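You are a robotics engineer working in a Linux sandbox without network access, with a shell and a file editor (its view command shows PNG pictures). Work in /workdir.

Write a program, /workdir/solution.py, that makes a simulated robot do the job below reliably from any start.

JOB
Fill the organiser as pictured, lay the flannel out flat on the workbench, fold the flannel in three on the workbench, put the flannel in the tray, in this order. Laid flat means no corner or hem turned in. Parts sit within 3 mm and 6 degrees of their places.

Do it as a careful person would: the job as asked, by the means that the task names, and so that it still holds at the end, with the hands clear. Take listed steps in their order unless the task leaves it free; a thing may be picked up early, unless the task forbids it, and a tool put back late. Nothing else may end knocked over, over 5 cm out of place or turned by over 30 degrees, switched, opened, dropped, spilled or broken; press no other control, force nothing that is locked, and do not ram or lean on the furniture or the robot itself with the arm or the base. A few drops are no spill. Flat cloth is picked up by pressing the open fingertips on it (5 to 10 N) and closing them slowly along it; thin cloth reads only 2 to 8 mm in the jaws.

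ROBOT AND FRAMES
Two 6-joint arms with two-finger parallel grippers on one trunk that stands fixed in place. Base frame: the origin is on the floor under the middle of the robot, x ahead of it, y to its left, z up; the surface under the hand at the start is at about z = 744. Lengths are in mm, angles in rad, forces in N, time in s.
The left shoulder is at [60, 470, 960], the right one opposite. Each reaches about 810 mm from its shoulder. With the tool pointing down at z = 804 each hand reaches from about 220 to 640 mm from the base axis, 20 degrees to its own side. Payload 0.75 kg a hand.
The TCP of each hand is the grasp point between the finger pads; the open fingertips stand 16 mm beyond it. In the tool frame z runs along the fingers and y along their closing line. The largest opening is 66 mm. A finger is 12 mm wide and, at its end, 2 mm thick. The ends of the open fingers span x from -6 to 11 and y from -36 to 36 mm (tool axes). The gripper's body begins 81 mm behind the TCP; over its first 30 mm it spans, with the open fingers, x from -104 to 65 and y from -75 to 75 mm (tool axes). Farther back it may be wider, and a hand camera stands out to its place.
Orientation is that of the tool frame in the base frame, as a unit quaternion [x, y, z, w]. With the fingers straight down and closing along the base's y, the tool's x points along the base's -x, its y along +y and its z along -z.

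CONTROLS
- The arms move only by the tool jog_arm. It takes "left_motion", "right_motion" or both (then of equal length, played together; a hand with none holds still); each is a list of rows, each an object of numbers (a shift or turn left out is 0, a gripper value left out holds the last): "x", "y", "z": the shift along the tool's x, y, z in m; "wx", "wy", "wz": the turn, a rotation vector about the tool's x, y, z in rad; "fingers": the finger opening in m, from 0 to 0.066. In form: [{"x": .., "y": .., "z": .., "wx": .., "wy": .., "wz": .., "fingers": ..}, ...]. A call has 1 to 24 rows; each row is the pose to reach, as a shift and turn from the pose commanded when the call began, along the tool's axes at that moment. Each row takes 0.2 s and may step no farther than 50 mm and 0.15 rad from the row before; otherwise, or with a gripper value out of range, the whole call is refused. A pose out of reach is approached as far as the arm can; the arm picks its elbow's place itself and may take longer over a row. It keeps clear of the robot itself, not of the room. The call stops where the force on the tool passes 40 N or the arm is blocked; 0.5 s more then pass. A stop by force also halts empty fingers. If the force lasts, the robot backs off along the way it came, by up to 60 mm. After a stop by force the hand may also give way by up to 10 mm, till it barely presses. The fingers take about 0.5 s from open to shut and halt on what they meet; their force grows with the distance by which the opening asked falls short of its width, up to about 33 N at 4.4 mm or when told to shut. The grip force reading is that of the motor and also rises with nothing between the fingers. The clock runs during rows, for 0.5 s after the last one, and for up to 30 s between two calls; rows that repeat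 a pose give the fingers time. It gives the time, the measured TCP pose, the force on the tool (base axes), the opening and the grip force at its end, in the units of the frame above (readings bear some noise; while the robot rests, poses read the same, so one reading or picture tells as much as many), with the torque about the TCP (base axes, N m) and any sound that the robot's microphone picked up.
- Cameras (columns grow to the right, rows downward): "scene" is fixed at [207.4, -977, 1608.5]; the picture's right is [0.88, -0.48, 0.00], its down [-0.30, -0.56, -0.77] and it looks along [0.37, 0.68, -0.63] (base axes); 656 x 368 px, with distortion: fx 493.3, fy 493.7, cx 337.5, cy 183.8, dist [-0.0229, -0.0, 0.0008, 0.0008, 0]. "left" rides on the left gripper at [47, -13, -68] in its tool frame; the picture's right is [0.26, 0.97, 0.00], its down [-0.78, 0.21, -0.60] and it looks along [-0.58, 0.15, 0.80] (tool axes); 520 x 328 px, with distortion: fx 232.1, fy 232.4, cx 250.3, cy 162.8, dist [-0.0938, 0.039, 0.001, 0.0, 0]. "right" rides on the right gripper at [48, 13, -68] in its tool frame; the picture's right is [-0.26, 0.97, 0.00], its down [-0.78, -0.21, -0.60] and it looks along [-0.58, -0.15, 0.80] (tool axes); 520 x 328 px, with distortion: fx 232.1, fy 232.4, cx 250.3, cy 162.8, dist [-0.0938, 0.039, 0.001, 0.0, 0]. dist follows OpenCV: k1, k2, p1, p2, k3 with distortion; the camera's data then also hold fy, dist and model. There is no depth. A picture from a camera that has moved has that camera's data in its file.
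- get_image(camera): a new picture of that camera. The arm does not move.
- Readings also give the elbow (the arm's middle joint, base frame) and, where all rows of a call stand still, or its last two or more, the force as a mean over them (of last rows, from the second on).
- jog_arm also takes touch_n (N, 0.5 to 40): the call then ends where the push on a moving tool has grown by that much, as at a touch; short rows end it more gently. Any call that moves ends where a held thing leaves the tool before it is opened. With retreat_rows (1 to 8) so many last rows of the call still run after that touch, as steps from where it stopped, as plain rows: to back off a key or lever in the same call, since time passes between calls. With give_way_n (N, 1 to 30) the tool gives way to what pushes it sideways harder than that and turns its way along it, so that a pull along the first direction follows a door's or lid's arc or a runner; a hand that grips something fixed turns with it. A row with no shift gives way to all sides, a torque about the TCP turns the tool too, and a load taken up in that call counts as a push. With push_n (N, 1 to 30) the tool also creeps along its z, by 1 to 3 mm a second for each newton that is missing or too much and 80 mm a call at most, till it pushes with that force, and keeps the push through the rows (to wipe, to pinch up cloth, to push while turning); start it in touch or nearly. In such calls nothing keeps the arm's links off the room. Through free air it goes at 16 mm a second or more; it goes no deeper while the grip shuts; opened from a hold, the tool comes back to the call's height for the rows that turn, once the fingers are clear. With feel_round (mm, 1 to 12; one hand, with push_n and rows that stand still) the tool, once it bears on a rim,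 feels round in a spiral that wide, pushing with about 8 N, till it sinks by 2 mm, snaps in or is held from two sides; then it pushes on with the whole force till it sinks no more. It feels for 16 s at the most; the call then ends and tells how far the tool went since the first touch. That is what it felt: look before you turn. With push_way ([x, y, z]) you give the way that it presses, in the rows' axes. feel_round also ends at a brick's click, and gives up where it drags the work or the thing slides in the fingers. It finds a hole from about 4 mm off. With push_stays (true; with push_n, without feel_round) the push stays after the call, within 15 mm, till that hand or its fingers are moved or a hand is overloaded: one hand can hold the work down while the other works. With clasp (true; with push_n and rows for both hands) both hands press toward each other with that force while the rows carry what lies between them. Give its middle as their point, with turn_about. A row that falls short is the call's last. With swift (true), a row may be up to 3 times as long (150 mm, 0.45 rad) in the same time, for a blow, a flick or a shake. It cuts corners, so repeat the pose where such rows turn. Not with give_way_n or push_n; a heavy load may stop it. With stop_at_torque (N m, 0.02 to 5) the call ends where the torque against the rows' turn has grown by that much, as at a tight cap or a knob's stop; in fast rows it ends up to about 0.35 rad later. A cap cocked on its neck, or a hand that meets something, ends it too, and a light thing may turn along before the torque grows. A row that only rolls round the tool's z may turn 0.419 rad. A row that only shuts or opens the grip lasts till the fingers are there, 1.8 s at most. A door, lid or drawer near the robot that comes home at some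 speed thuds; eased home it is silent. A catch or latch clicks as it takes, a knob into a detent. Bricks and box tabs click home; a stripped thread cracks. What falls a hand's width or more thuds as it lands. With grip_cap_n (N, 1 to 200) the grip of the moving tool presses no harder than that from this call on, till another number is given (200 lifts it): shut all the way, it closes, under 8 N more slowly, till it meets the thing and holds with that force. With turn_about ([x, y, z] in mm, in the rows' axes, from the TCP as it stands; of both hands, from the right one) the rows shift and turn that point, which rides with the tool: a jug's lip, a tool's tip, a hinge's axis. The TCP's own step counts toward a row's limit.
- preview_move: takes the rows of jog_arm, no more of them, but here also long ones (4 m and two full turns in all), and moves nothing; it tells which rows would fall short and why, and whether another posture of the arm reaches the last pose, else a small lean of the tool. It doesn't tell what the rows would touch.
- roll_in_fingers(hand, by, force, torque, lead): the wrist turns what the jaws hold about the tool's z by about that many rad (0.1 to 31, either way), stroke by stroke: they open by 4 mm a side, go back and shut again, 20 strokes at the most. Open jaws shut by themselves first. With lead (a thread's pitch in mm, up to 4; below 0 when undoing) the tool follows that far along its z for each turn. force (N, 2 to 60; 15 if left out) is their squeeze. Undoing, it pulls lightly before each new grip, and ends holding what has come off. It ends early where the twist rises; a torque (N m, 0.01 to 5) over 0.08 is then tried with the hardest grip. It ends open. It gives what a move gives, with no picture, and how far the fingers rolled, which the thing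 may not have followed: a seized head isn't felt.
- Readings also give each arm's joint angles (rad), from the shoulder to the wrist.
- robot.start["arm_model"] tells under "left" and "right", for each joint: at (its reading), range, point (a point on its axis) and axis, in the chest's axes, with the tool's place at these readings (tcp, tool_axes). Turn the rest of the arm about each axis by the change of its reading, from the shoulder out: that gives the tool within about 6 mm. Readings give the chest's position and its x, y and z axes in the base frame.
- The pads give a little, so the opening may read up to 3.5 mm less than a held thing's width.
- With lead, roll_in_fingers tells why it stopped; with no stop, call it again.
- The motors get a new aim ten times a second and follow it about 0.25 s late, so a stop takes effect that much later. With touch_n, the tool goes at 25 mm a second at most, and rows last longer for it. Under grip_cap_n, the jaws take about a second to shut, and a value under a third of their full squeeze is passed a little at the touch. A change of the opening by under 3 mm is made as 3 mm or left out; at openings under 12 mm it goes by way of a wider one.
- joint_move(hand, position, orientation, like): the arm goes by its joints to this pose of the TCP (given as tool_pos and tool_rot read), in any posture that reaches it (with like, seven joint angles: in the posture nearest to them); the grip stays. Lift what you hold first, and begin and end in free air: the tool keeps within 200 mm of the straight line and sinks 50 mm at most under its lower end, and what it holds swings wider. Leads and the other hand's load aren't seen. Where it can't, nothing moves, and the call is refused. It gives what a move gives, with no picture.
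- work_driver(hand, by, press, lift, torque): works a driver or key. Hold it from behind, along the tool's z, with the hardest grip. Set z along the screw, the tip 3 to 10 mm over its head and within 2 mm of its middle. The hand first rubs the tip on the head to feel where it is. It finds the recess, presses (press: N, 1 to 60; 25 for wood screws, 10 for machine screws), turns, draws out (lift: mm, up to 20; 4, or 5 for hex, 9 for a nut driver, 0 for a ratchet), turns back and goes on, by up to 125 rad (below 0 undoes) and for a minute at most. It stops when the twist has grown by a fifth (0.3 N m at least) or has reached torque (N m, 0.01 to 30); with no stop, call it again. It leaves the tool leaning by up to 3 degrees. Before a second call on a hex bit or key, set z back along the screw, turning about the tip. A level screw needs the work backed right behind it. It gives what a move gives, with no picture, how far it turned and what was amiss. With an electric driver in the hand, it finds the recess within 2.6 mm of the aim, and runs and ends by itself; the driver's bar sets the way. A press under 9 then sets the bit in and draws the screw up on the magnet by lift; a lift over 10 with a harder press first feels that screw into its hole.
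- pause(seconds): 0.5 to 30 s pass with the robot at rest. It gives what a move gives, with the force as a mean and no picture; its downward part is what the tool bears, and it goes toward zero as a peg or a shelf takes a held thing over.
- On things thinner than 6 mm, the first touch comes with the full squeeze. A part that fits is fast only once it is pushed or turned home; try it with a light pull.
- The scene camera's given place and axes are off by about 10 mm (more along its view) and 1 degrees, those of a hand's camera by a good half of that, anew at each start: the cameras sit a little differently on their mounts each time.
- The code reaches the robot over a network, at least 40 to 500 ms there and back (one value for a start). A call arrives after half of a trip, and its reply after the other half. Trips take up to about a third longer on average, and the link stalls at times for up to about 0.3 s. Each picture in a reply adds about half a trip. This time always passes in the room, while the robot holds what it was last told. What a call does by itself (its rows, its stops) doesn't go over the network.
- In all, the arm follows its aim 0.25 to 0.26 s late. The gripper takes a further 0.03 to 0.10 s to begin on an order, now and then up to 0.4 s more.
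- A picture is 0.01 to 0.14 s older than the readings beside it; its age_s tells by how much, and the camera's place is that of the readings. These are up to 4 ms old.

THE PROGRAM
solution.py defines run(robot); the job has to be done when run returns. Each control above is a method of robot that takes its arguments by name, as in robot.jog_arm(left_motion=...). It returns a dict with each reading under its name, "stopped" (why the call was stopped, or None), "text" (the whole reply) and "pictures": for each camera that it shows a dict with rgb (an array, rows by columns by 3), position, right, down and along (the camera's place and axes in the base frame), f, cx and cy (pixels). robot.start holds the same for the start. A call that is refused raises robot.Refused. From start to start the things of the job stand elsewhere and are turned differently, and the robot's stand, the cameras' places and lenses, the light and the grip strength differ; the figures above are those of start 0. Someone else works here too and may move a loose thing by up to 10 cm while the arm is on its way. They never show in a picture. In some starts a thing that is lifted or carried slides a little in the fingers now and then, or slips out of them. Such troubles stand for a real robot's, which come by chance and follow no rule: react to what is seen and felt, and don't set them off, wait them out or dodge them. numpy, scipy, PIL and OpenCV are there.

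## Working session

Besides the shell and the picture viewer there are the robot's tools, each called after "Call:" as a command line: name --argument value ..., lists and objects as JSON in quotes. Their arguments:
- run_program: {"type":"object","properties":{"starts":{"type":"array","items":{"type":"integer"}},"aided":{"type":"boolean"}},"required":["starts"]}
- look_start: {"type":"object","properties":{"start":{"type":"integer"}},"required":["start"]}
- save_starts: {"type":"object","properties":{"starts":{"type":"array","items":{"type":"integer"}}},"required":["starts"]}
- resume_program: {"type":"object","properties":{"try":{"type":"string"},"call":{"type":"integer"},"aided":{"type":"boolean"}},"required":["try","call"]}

Start 0 reads:
time_s: 0.0
left_tool_pos: [265.6, 114.2, 1081.0]
left_tool_rot: [0.002, 1.0, 0.007, -0.003]
left_contact_force: [1.1, 0.3, 0.1]
left_wrist_torque: [0.01, 0.02, 0.0]
left_opening: 66.0
left_grasp_force: 0.1
left_joint angles: [1.045, 0.195, 0.0, 1.25, 0.0, 1.714, 1.042]
left_elbow: [118.0, 369.0, 1243.0]
right_tool_pos: [326.1, -134.5, 1042.2]
right_tool_rot: [-0.002, 1.0, -0.007, -0.005]
right_contact_force: [-0.2, -0.2, 0.1]
right_wrist_torque: [0.0, -0.05, 0.03]
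right_opening: 66.0
right_grasp_force: 0.0
right_joint angles: [0.901, 0.25, 0.0, 1.302, 0.0, 1.607, 0.895]
right_elbow: [141.8, -366.9, 1236.1]
chest position: [-0.1, 0.1, 959.9]
chest axes: [[1.0, 0.0, 0.0], [0.0, 1.0, 0.0], [0.0, 0.0, 1.0]]
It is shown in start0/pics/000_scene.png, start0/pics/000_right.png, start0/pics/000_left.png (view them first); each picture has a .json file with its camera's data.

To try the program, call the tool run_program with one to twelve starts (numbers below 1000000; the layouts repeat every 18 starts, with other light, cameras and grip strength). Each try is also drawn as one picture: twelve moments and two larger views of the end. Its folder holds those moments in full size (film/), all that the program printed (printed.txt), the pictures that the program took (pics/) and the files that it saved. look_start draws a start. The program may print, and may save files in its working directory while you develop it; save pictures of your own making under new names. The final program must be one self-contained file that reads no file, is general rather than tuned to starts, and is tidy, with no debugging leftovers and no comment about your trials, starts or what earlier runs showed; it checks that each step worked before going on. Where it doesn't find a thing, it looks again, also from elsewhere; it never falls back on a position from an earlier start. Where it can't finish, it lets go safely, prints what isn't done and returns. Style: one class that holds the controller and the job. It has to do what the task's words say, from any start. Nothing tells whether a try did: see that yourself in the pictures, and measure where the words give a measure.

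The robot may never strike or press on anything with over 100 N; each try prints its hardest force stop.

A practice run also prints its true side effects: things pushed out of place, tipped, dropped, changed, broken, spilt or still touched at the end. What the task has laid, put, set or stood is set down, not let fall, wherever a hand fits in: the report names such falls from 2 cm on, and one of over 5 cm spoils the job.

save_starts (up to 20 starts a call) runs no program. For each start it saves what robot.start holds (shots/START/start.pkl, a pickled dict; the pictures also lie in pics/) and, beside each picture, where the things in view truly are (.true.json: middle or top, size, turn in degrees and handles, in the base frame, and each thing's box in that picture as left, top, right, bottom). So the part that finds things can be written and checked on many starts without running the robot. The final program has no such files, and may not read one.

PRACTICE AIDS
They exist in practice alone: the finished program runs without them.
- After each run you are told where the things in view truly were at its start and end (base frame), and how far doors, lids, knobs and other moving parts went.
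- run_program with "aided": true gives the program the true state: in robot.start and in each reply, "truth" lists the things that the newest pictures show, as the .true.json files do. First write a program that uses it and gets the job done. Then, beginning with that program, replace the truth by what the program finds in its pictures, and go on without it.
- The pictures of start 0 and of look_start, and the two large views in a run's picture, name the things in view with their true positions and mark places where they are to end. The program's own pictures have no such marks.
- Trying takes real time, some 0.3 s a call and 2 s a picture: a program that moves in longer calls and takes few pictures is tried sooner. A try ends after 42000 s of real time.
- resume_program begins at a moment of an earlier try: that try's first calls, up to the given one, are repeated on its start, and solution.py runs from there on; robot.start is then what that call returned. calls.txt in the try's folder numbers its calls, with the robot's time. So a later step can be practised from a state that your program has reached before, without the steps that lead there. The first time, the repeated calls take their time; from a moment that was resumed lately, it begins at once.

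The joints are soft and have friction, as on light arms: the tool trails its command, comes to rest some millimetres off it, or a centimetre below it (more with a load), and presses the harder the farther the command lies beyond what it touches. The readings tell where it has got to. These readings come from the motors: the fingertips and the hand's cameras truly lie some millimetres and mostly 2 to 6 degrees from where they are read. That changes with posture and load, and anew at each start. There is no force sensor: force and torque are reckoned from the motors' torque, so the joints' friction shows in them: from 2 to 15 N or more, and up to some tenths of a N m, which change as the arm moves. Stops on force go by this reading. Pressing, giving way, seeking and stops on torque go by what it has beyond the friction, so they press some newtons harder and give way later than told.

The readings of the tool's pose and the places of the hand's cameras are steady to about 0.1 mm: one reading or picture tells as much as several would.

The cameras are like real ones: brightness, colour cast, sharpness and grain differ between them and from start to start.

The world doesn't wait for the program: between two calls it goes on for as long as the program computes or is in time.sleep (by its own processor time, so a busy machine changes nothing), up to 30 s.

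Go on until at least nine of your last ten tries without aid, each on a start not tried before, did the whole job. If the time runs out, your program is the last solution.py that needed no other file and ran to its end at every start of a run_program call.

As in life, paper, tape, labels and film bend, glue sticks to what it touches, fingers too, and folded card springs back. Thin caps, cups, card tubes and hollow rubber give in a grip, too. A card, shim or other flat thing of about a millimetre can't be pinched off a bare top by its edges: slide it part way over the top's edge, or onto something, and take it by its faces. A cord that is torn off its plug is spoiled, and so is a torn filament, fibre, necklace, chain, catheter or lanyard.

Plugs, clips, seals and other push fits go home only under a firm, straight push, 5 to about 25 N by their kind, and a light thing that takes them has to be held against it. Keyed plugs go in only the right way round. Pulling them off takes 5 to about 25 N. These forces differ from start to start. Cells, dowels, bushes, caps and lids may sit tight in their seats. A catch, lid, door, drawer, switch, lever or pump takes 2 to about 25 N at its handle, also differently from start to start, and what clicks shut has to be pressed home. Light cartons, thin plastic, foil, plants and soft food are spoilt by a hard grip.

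```bash
cd /workdir; ls -laR . | head -50; cat start0/pics/*.json; nproc; free -g; python3 -c "import cv2, scipy, numpy, sys; print(cv2.__version__, scipy.__version__, numpy.__version__, sys.version)"
```

```text
.:
total 16
drwxr-xr-x  4 agent agent 4096 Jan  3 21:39 .
drwxr-xr-x 22 root  root  4096 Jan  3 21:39 ..
drwxr-xr-x  2 agent agent 4096 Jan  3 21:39 pics
drwxr-xr-x  3 agent agent 4096 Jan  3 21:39 start0

./pics:
total 8
drwxr-xr-x 2 agent agent 4096 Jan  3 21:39 .
drwxr-xr-x 4 agent agent 4096 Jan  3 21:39 ..

./start0:
total 12
drwxr-xr-x 3 agent agent 4096 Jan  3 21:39 .
drwxr-xr-x 4 agent agent 4096 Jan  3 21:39 ..
drwxr-xr-x 2 agent agent 4096 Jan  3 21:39 pics

./start0/pics:
total 884
drwxr-xr-x 2 agent agent   4096 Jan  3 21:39 .
drwxr-xr-x 3 agent agent   4096 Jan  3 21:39 ..
-rw-r--r-- 1 agent agent    269 Jan  1  1970 000_left.json
-rw-r--r-- 1 agent agent 280451 Jan  1  1970 000_left.png
-rw-r--r-- 1 agent agent    272 Jan  1  1970 000_right.json
-rw-r--r-- 1 agent agent 204157 Jan  1  1970 000_right.png
-rw-r--r-- 1 agent agent    271 Jan  1  1970 000_scene.json
-rw-r--r-- 1 agent agent 394323 Jan  1  1970 000_scene.png
{"position": [219.7, 100.4, 1149.3], "right": [-0.2499, 0.9682, 0.0137], "down": [0.7807, 0.1932, 0.5944], "along": [0.5728, 0.1593, -0.8041], "f": 232.1, "cx": 250.3, "cy": 162.8, "fy": 232.4, "dist": [-0.0938, 0.039, 0.001, 0.0, 0], "model": "radial", "age_s": 0.041}{"position": [278.4, -121.6, 1110.3], "right": [0.2546, 0.9669, -0.0163], "down": [0.7808, -0.1956, 0.5934], "along": [0.5706, -0.1638, -0.8047], "f": 232.1, "cx": 250.3, "cy": 162.8, "fy": 232.4, "dist": [-0.0938, 0.039, 0.001, 0.0, 0], "model": "radial", "age_s": 0.046}{"position": [207.4, -977.0, 1608.5], "right": [0.878, -0.4787, 0.0], "down": [-0.3026, -0.555, -0.7748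], "along": [0.3709, 0.6803, -0.6322], "f": 493.3, "cx": 337.5, "cy": 183.8, "fy": 493.7, "dist": [-0.0229, -0.0, 0.0008, 0.0008, 0], "model": "radial", "age_s": 0.095}2
               total        used        free      shared  buff/cache   available
Mem:               3           0           3           0           0           3
Swap:              0           0           0
4.12.0 1.16.1 2.3.5 3.13.15 (main, Aug  5 2026, 12:25:43) [GCC 15.3.0]
```

View /workdir/start0/pics/000_scene.png

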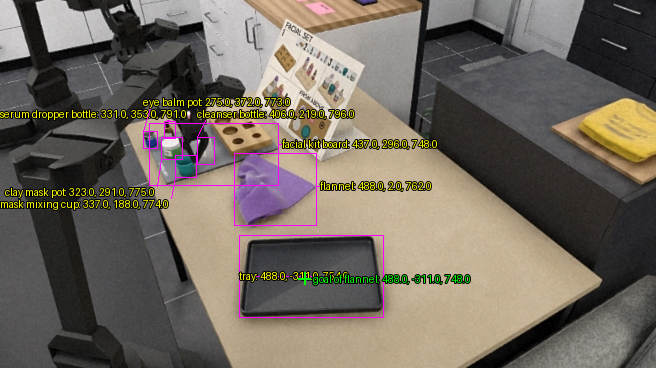

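View /workdir/start0/pics/000_right.png

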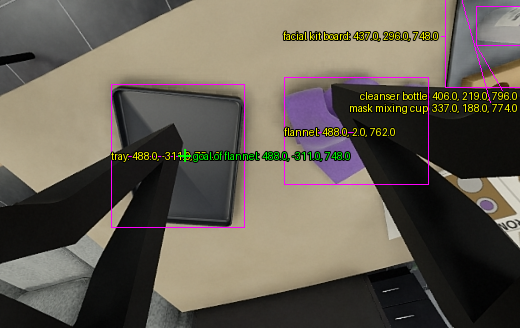

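View /workdir/start0/pics/000_left.png

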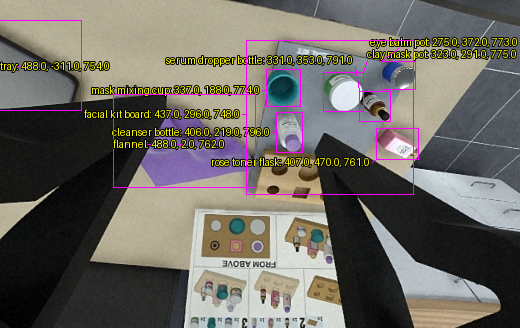

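Call:
save_starts --starts '[0,1,2,3,4,5,6,7,8,9,10,11,12,13,14,15,16,17]'

```text
shots/0: start.pkl, pics/000_scene.true.json, pics/000_right.true.json, pics/000_left.true.json
shots/1: start.pkl, pics/000_scene.true.json, pics/000_right.true.json, pics/000_left.true.json
shots/2: start.pkl, pics/000_scene.true.json, pics/000_right.true.json, pics/000_left.true.json
shots/3: start.pkl, pics/000_scene.true.json, pics/000_right.true.json, pics/000_left.true.json
shots/4: start.pkl, pics/000_scene.true.json, pics/000_right.true.json, pics/000_left.true.json
shots/5: start.pkl, pics/000_scene.true.json, pics/000_right.true.json, pics/000_left.true.json
shots/6: start.pkl, pics/000_scene.true.json, pics/000_right.true.json, pics/000_left.true.json
shots/7: start.pkl, pics/000_scene.true.json, pics/000_right.true.json, pics/000_left.true.json
shots/8: start.pkl, pics/000_scene.true.json, pics/000_right.true.json, pics/000_left.true.json
shots/9: start.pkl, pics/000_scene.true.json, pics/000_right.true.json, pics/000_left.true.json
shots/10: start.pkl, pics/000_scene.true.json, pics/000_right.true.json, pics/000_left.true.json
shots/11: start.pkl, pics/000_scene.true.json, pics/000_right.true.json, pics/000_left.true.json
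shots/12: start.pkl, pics/000_scene.true.json, pics/000_right.true.json, pics/000_left.true.json
shots/13: start.pkl, pics/000_scene.true.json, pics/000_right.true.json, pics/000_left.true.json
shots/14: start.pkl, pics/000_scene.true.json, pics/000_right.true.json, pics/000_left.true.json
shots/15: start.pkl, pics/000_scene.true.json, pics/000_right.true.json, pics/000_left.true.json
shots/16: start.pkl, pics/000_scene.true.json, pics/000_right.true.json, pics/000_left.true.json
shots/17: start.pkl, pics/000_scene.true.json, pics/000_right.true.json, pics/000_left.true.json
```

Call:
look_start --start 1

```text
time_s: 0.0
left_tool_pos: [346.0, 234.3, 1059.8]
left_tool_rot: [0.002, 1.0, 0.003, -0.004]
left_contact_force: [0.6, 0.3, 0.0]
left_wrist_torque: [0.04, 0.03, 0.0]
left_opening: 66.0
left_grasp_force: 0.0
left_joint angles: [0.689, 0.045, 0.0, 1.517, 0.0, 1.592, 0.686]
left_elbow: [116.1, 424.0, 1257.0]
right_tool_pos: [336.6, -102.3, 1044.7]
right_tool_rot: [-0.002, 1.0, -0.008, -0.004]
right_contact_force: [-1.3, 0.6, -0.2]
right_wrist_torque: [0.04, -0.06, -0.02]
right_opening: 66.0
right_grasp_force: 0.1
right_joint angles: [0.927, 0.375, 0.0, 1.107, -0.002, 1.679, 0.922]
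right_elbow: [159.0, -338.1, 1217.0]
chest position: [0.0, -0.1, 959.9]
chest axes: [[1.0, -0.0001, 0.0], [0.0001, 1.0, 0.0], [0.0, 0.0, 1.0]]
pictures: runs/002_start1/pics/000_scene.png, runs/002_start1/pics/000_right.png, runs/002_start1/pics/000_left.png
```

```bash
cd /workdir; ls shots/0 shots/0/pics; cat shots/0/pics/000_scene.true.json; echo; cat shots/0/pics/000_left.true.json; echo; python3 -c "
import pickle
d=pickle.load(open('shots/0/start.pkl','rb'))
for k,v in d.items():
    if k=='pictures':
        for c,p in v.items():
            print(c,{a:(b.shape if a=='rgb' else b) for a,b in p.items()})
    else: print(k,':',v)
"
```

```text
shots/0:
pics
start.pkl

shots/0/pics:
000_left.json
000_left.png
000_left.true.json
000_right.json
000_right.png
000_right.true.json
000_scene.json
000_scene.png
000_scene.true.json
{"time_s": 0.0, "things": [{"name": "cleanser bottle", "centre": [406.0, 219.0, 796.0], "size": [38.0, 38.0, 88.0], "yaw": -88.0, "tilt": 0, "foot_top_z": [752.0, 840.0], "box": [197, 137, 214, 164]}, {"name": "rose toner flask", "centre": [407.0, 470.0, 761.0], "size": [34.0, 34.0, 84.0], "yaw": -13.0, "tilt": 90, "foot_top_z": [744.0, 778.0]}, {"name": "serum dropper bottle", "centre": [331.0, 353.0, 791.0], "size": [27.0, 27.0, 78.0], "yaw": -50.0, "tilt": 0, "foot_top_z": [752.0, 830.0], "box": [164, 121, 175, 138]}, {"name": "clay mask pot", "centre": [323.0, 291.0, 775.0], "size": [51.0, 51.0, 46.0], "yaw": -88.0, "tilt": 0, "foot_top_z": [752.0, 798.0], "box": [161, 137, 182, 159]}, {"name": "mask mixing cup", "centre": [337.0, 188.0, 774.0], "size": [52.0, 51.0, 42.0], "yaw": 34.0, "tilt": 0, "foot_top_z": [752.0, 795.0], "box": [175, 155, 196, 177]}, {"name": "eye balm pot", "centre": [275.0, 372.0, 773.0], "size": [34.0, 34.0, 42.0], "yaw":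 -168.0, "tilt": 0, "foot_top_z": [752.0, 794.0], "box": [143, 131, 157, 148]}, {"name": "flannel", "centre": [488.0, 2.0, 762.0], "corners": [[423.0, 27.0, 755.0], [421.0, -96.0, 764.0], [633.0, -32.0, 749.0], [526.0, 185.0, 755.0]], "top_z": 801.0, "own_corners": [[511.0, -90.0, 747.0], [502.0, -19.0, 747.0], [526.0, 185.0, 755.0], [633.0, -32.0, 749.0]], "lies_open": 0.41, "box": [234, 153, 316, 225]}, {"name": "workbench", "top": [641.0, -41.0, 744.0], "size": [1190.0, 790.0], "yaw": -88.0}, {"name": "cloth tray", "top": [488.0, -311.0, 748.0], "size": [202.0, 292.0], "yaw": -115.0}, {"name": "tray", "centre": [488.0, -311.0, 754.0], "size": [210.0, 300.0, 20.0], "yaw": -115.0, "tilt": 0, "foot_top_z": [744.0, 764.0], "box": [239, 235, 383, 317]}, {"name": "facial kit board", "centre": [437.0, 296.0, 748.0], "size": [240.0, 340.0, 8.0], "yaw": -88.0, "tilt": 0, "foot_top_z": [744.0, 752.0], "box": [149, 123, 278, 185]}]}
{"time_s": 0.0, "things": [{"name": "cleanser bottle", "centre": [406.0, 219.0, 796.0], "size": [38.0, 38.0, 88.0], "yaw": -88.0, "tilt": 0, "foot_top_z": [752.0, 840.0], "box": [276, 112, 302, 152]}, {"name": "rose toner flask", "centre": [407.0, 470.0, 761.0], "size": [34.0, 34.0, 84.0], "yaw": -13.0, "tilt": 90, "foot_top_z": [744.0, 778.0], "box": [376, 128, 418, 159]}, {"name": "serum dropper bottle", "centre": [331.0, 353.0, 791.0], "size": [27.0, 27.0, 78.0], "yaw": -50.0, "tilt": 0, "foot_top_z": [752.0, 830.0], "box": [359, 91, 390, 121]}, {"name": "clay mask pot", "centre": [323.0, 291.0, 775.0], "size": [51.0, 51.0, 46.0], "yaw": -88.0, "tilt": 0, "foot_top_z": [752.0, 798.0], "box": [323, 72, 363, 111]}, {"name": "mask mixing cup", "centre": [337.0, 188.0, 774.0], "size": [52.0, 51.0, 42.0], "yaw": 34.0, "tilt": 0, "foot_top_z": [752.0, 795.0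], "box": [266, 69, 300, 106]}, {"name": "eye balm pot", "centre": [275.0, 372.0, 773.0], "size": [34.0, 34.0, 42.0], "yaw": -168.0, "tilt": 0, "foot_top_z": [752.0, 794.0], "box": [381, 61, 415, 89]}, {"name": "flannel", "centre": [488.0, 2.0, 762.0], "corners": [[423.0, 27.0, 755.0], [421.0, -96.0, 764.0], [633.0, -32.0, 749.0], [526.0, 185.0, 755.0]], "top_z": 801.0, "own_corners": [[511.0, -90.0, 747.0], [502.0, -19.0, 747.0], [526.0, 185.0, 755.0], [633.0, -32.0, 749.0]], "lies_open": 0.41, "box": [113, 94, 255, 187]}, {"name": "workbench", "top": [641.0, -41.0, 744.0], "size": [1190.0, 790.0], "yaw": -88.0}, {"name": "cloth tray", "top": [488.0, -311.0, 748.0], "size": [202.0, 292.0], "yaw": -115.0}, {"name": "tray", "centre": [488.0, -311.0, 754.0], "size": [210.0, 300.0, 20.0], "yaw": -115.0, "tilt": 0, "foot_top_z": [744.0, 764.0], "box": [-27, 20, 81, 110]}, {"name": "facial kit board", "centre": [437.0, 296.0, 748.0], "size": [240.0, 340.0, 8.0], "yaw": -88.0, "tilt": 0, "foot_top_z": [744.0, 752.0], "box": [246, 40, 413, 194]}]}
stopped : None
text : time_s: 0.0
left_tool_pos: [265.6, 114.2, 1081.0]
left_tool_rot: [0.002, 1.0, 0.007, -0.003]
left_contact_force: [1.1, 0.3, 0.1]
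left_wrist_torque: [0.01, 0.02, 0.0]
left_opening: 66.0
left_grasp_force: 0.1
left_joint angles: [1.045, 0.195, 0.0, 1.25, 0.0, 1.714, 1.042]
left_elbow: [118.0, 369.0, 1243.0]
right_tool_pos: [326.1, -134.5, 1042.2]
right_tool_rot: [-0.002, 1.0, -0.007, -0.005]
right_contact_force: [-0.2, -0.2, 0.1]
right_wrist_torque: [0.0, -0.05, 0.03]
right_opening: 66.0
right_grasp_force: 0.0
right_joint angles: [0.901, 0.25, 0.0, 1.302, 0.0, 1.607, 0.895]
right_elbow: [141.8, -366.9, 1236.1]
chest position: [-0.1, 0.1, 959.9]
chest axes: [[1.0, 0.0, 0.0], [0.0, 1.0, 0.0], [0.0, 0.0, 1.0]]
time_s : 0.0
left_tool_pos : [265.6, 114.2, 1081.0]
left_tool_rot : [0.002, 1.0, 0.007, -0.003]
left_contact_force : [1.1, 0.3, 0.1]
left_wrist_torque : [0.01, 0.02, 0.0]
left_opening : 66.0
left_grasp_force : 0.1
left_joint angles : [1.045, 0.195, 0.0, 1.25, 0.0, 1.714, 1.042]
left_elbow : [118.0, 369.0, 1243.0]
right_tool_pos : [326.1, -134.5, 1042.2]
right_tool_rot : [-0.002, 1.0, -0.007, -0.005]
right_contact_force : [-0.2, -0.2, 0.1]
right_wrist_torque : [0.0, -0.05, 0.03]
right_opening : 66.0
right_grasp_force : 0.0
right_joint angles : [0.901, 0.25, 0.0, 1.302, 0.0, 1.607, 0.895]
right_elbow : [141.8, -366.9, 1236.1]
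chest position : [-0.1, 0.1, 959.9]
chest axes : [[1.0, 0.0, 0.0], [0.0, 1.0, 0.0], [0.0, 0.0, 1.0]]
scene {'position': array([ 207.4, -977. , 1608.5]), 'right': array([ 0.878 , -0.4787,  0.    ]), 'down': array([-0.3026, -0.555 , -0.7748]), 'along': array([ 0.3709,  0.6803, -0.6322]), 'f': 493.3, 'cx': 337.5, 'cy': 183.8, 'fy': 493.7, 'dist': array([-0.0229, -0.    ,  0.0008,  0.0008,  0.    ]), 'model': 'radial', 'age_s': 0.095, 'rgb': (368, 656, 3)}
right {'position': array([ 278.4, -121.6, 1110.3]), 'right': array([ 0.2546,  0.9669, -0.0163]), 'down': array([ 0.7808, -0.1956,  0.5934]), 'along': array([ 0.5706, -0.1638, -0.8047]), 'f': 232.1, 'cx': 250.3, 'cy': 162.8, 'fy': 232.4, 'dist': array([-0.0938,  0.039 ,  0.001 ,  0.    ,  0.    ]), 'model': 'radial', 'age_s': 0.046, 'rgb': (328, 520, 3)}
left {'position': array([ 219.7,  100.4, 1149.3]), 'right': array([-0.2499,  0.9682,  0.0137]), 'down': array([0.7807, 0.1932, 0.5944]), 'along': array([ 0.5728,  0.1593, -0.8041]), 'f': 232.1, 'cx': 250.3, 'cy': 162.8, 'fy': 232.4, 'dist': array([-0.0938,  0.039 ,  0.001 ,  0.    ,  0.    ]), 'model': 'radial', 'age_s': 0.041, 'rgb': (328, 520, 3)}
arm_model : {'left': {'at': [1.04615, 0.19478, 0.0, 1.24948, 0.00052, 1.71322, 1.04126], 'range': [[-3.05433, 3.05433], [-1.81514, 1.22173], [0.0, 0.0], [0.03491, 3.10669], [-3.05433, 3.05433], [-1.8326, 2.19911], [-3.05433, 3.05433]], 'point': [[60.0, 470.0, -48.0], [60.0, 470.0, 0.0], [60.0, 470.0, 0.0], [118.4, 369.2, 282.8], [217.7, 197.5, 308.0], [267.4, 111.6, 320.6], [266.6, 113.0, 215.9]], 'axis': [[0.0, 0.0, -1.0], [0.8655, 0.5009, 0.0], [0.0, 0.0, 0.0], [0.8655, 0.5009, 0.0], [-0.4969, 0.8586, -0.1262], [0.8655, 0.5009, -0.0004], [0.0084, -0.0136, 0.9999]], 'slides': [False, False, False, False, False, False, False], 'tcp':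 [265.8, 114.3, 120.9], 'tool_axes': [[-1.0, 0.004, 0.0077], [0.0041, 0.9999, 0.0136], [-0.0076, 0.0136, -0.9999]]}, 'right': {'at': [0.90059, 0.24941, 0.0, 1.30167, -0.00035, 1.60797, 0.89605], 'range': [[-3.05433, 3.05433], [-1.81514, 1.22173], [0.0, 0.0], [0.03491, 3.10669], [-3.05433, 3.05433], [-1.8326, 2.19911], [-3.05433, 3.05433]], 'point': [[60.0, -470.0, -48.1], [60.0, -470.0, 0.0], [60.0, -470.0, 0.0], [141.9, -366.7, 276.0], [266.1, -210.0, 280.0], [328.2, -131.7, 281.9], [327.1, -133.1, 177.2]], 'axis': [[0.0, 0.0, 1.0], [-0.7836, 0.6212, 0.0], [0.0, 0.0, 0.0], [-0.7836, 0.6212, 0.0], [0.6211, 0.7835, 0.0197], [-0.7836, 0.6212, -0.0003], [-0.0106, -0.0138, -0.9998]], 'slides': [False, False, False, False, False, False, False], 'tcp': [326.1, -134.5, 82.2], 'tool_axes': [[-0.9999, -0.0036, 0.0098], [-0.0037, 0.9999, -0.0138], [-0.0098, -0.0138, -0.9999]]}}
```

```bash
cd /workdir; mkdir -p tmp; cat > mont.py <<'E'
import sys, cv2, numpy as np
def mont(files, out, cols=3, scale=1.0, labels=None):
    ims=[cv2.imread(f) if isinstance(f,str) else f for f in files]
    ims=[cv2.resize(i,None,fx=scale,fy=scale,interpolation=cv2.INTER_CUBIC if scale>1 else cv2.INTER_AREA) for i in ims]
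    h=max(i.shape[0] for i in ims); w=max(i.shape[1] for i in ims)
    rows=(len(ims)+cols-1)//cols
    M=np.zeros((rows*h,cols*w,3),np.uint8)
    for k,i in enumerate(ims):
        r,c=divmod(k,cols)
        M[r*h:r*h+i.shape[0],c*w:c*w+i.shape[1]]=i
        if labels: cv2.putText(M,str(labels[k]),(c*w+4,r*h+16),0,0.5,(0,255,255),1)
    cv2.imwrite(out,M)
if __name__=='__main__':
    out=sys.argv[1]; cols=int(sys.argv[2]); scale=float(sys.argv[3]); fs=sys.argv[4:]
    mont(fs,out,cols,scale,['/'.join(f.split('/')[-3:]) for f in fs])
E
python3 mont.py tmp/a.png 3 1 shots/{0,1,2,3,4,5,6,7,8}/pics/000_scene.png; python3 mont.py tmp/b.png 3 1 shots/{9,10,11,12,13,14,15,16,17}/pics/000_scene.png
```

```text
(no output)
```

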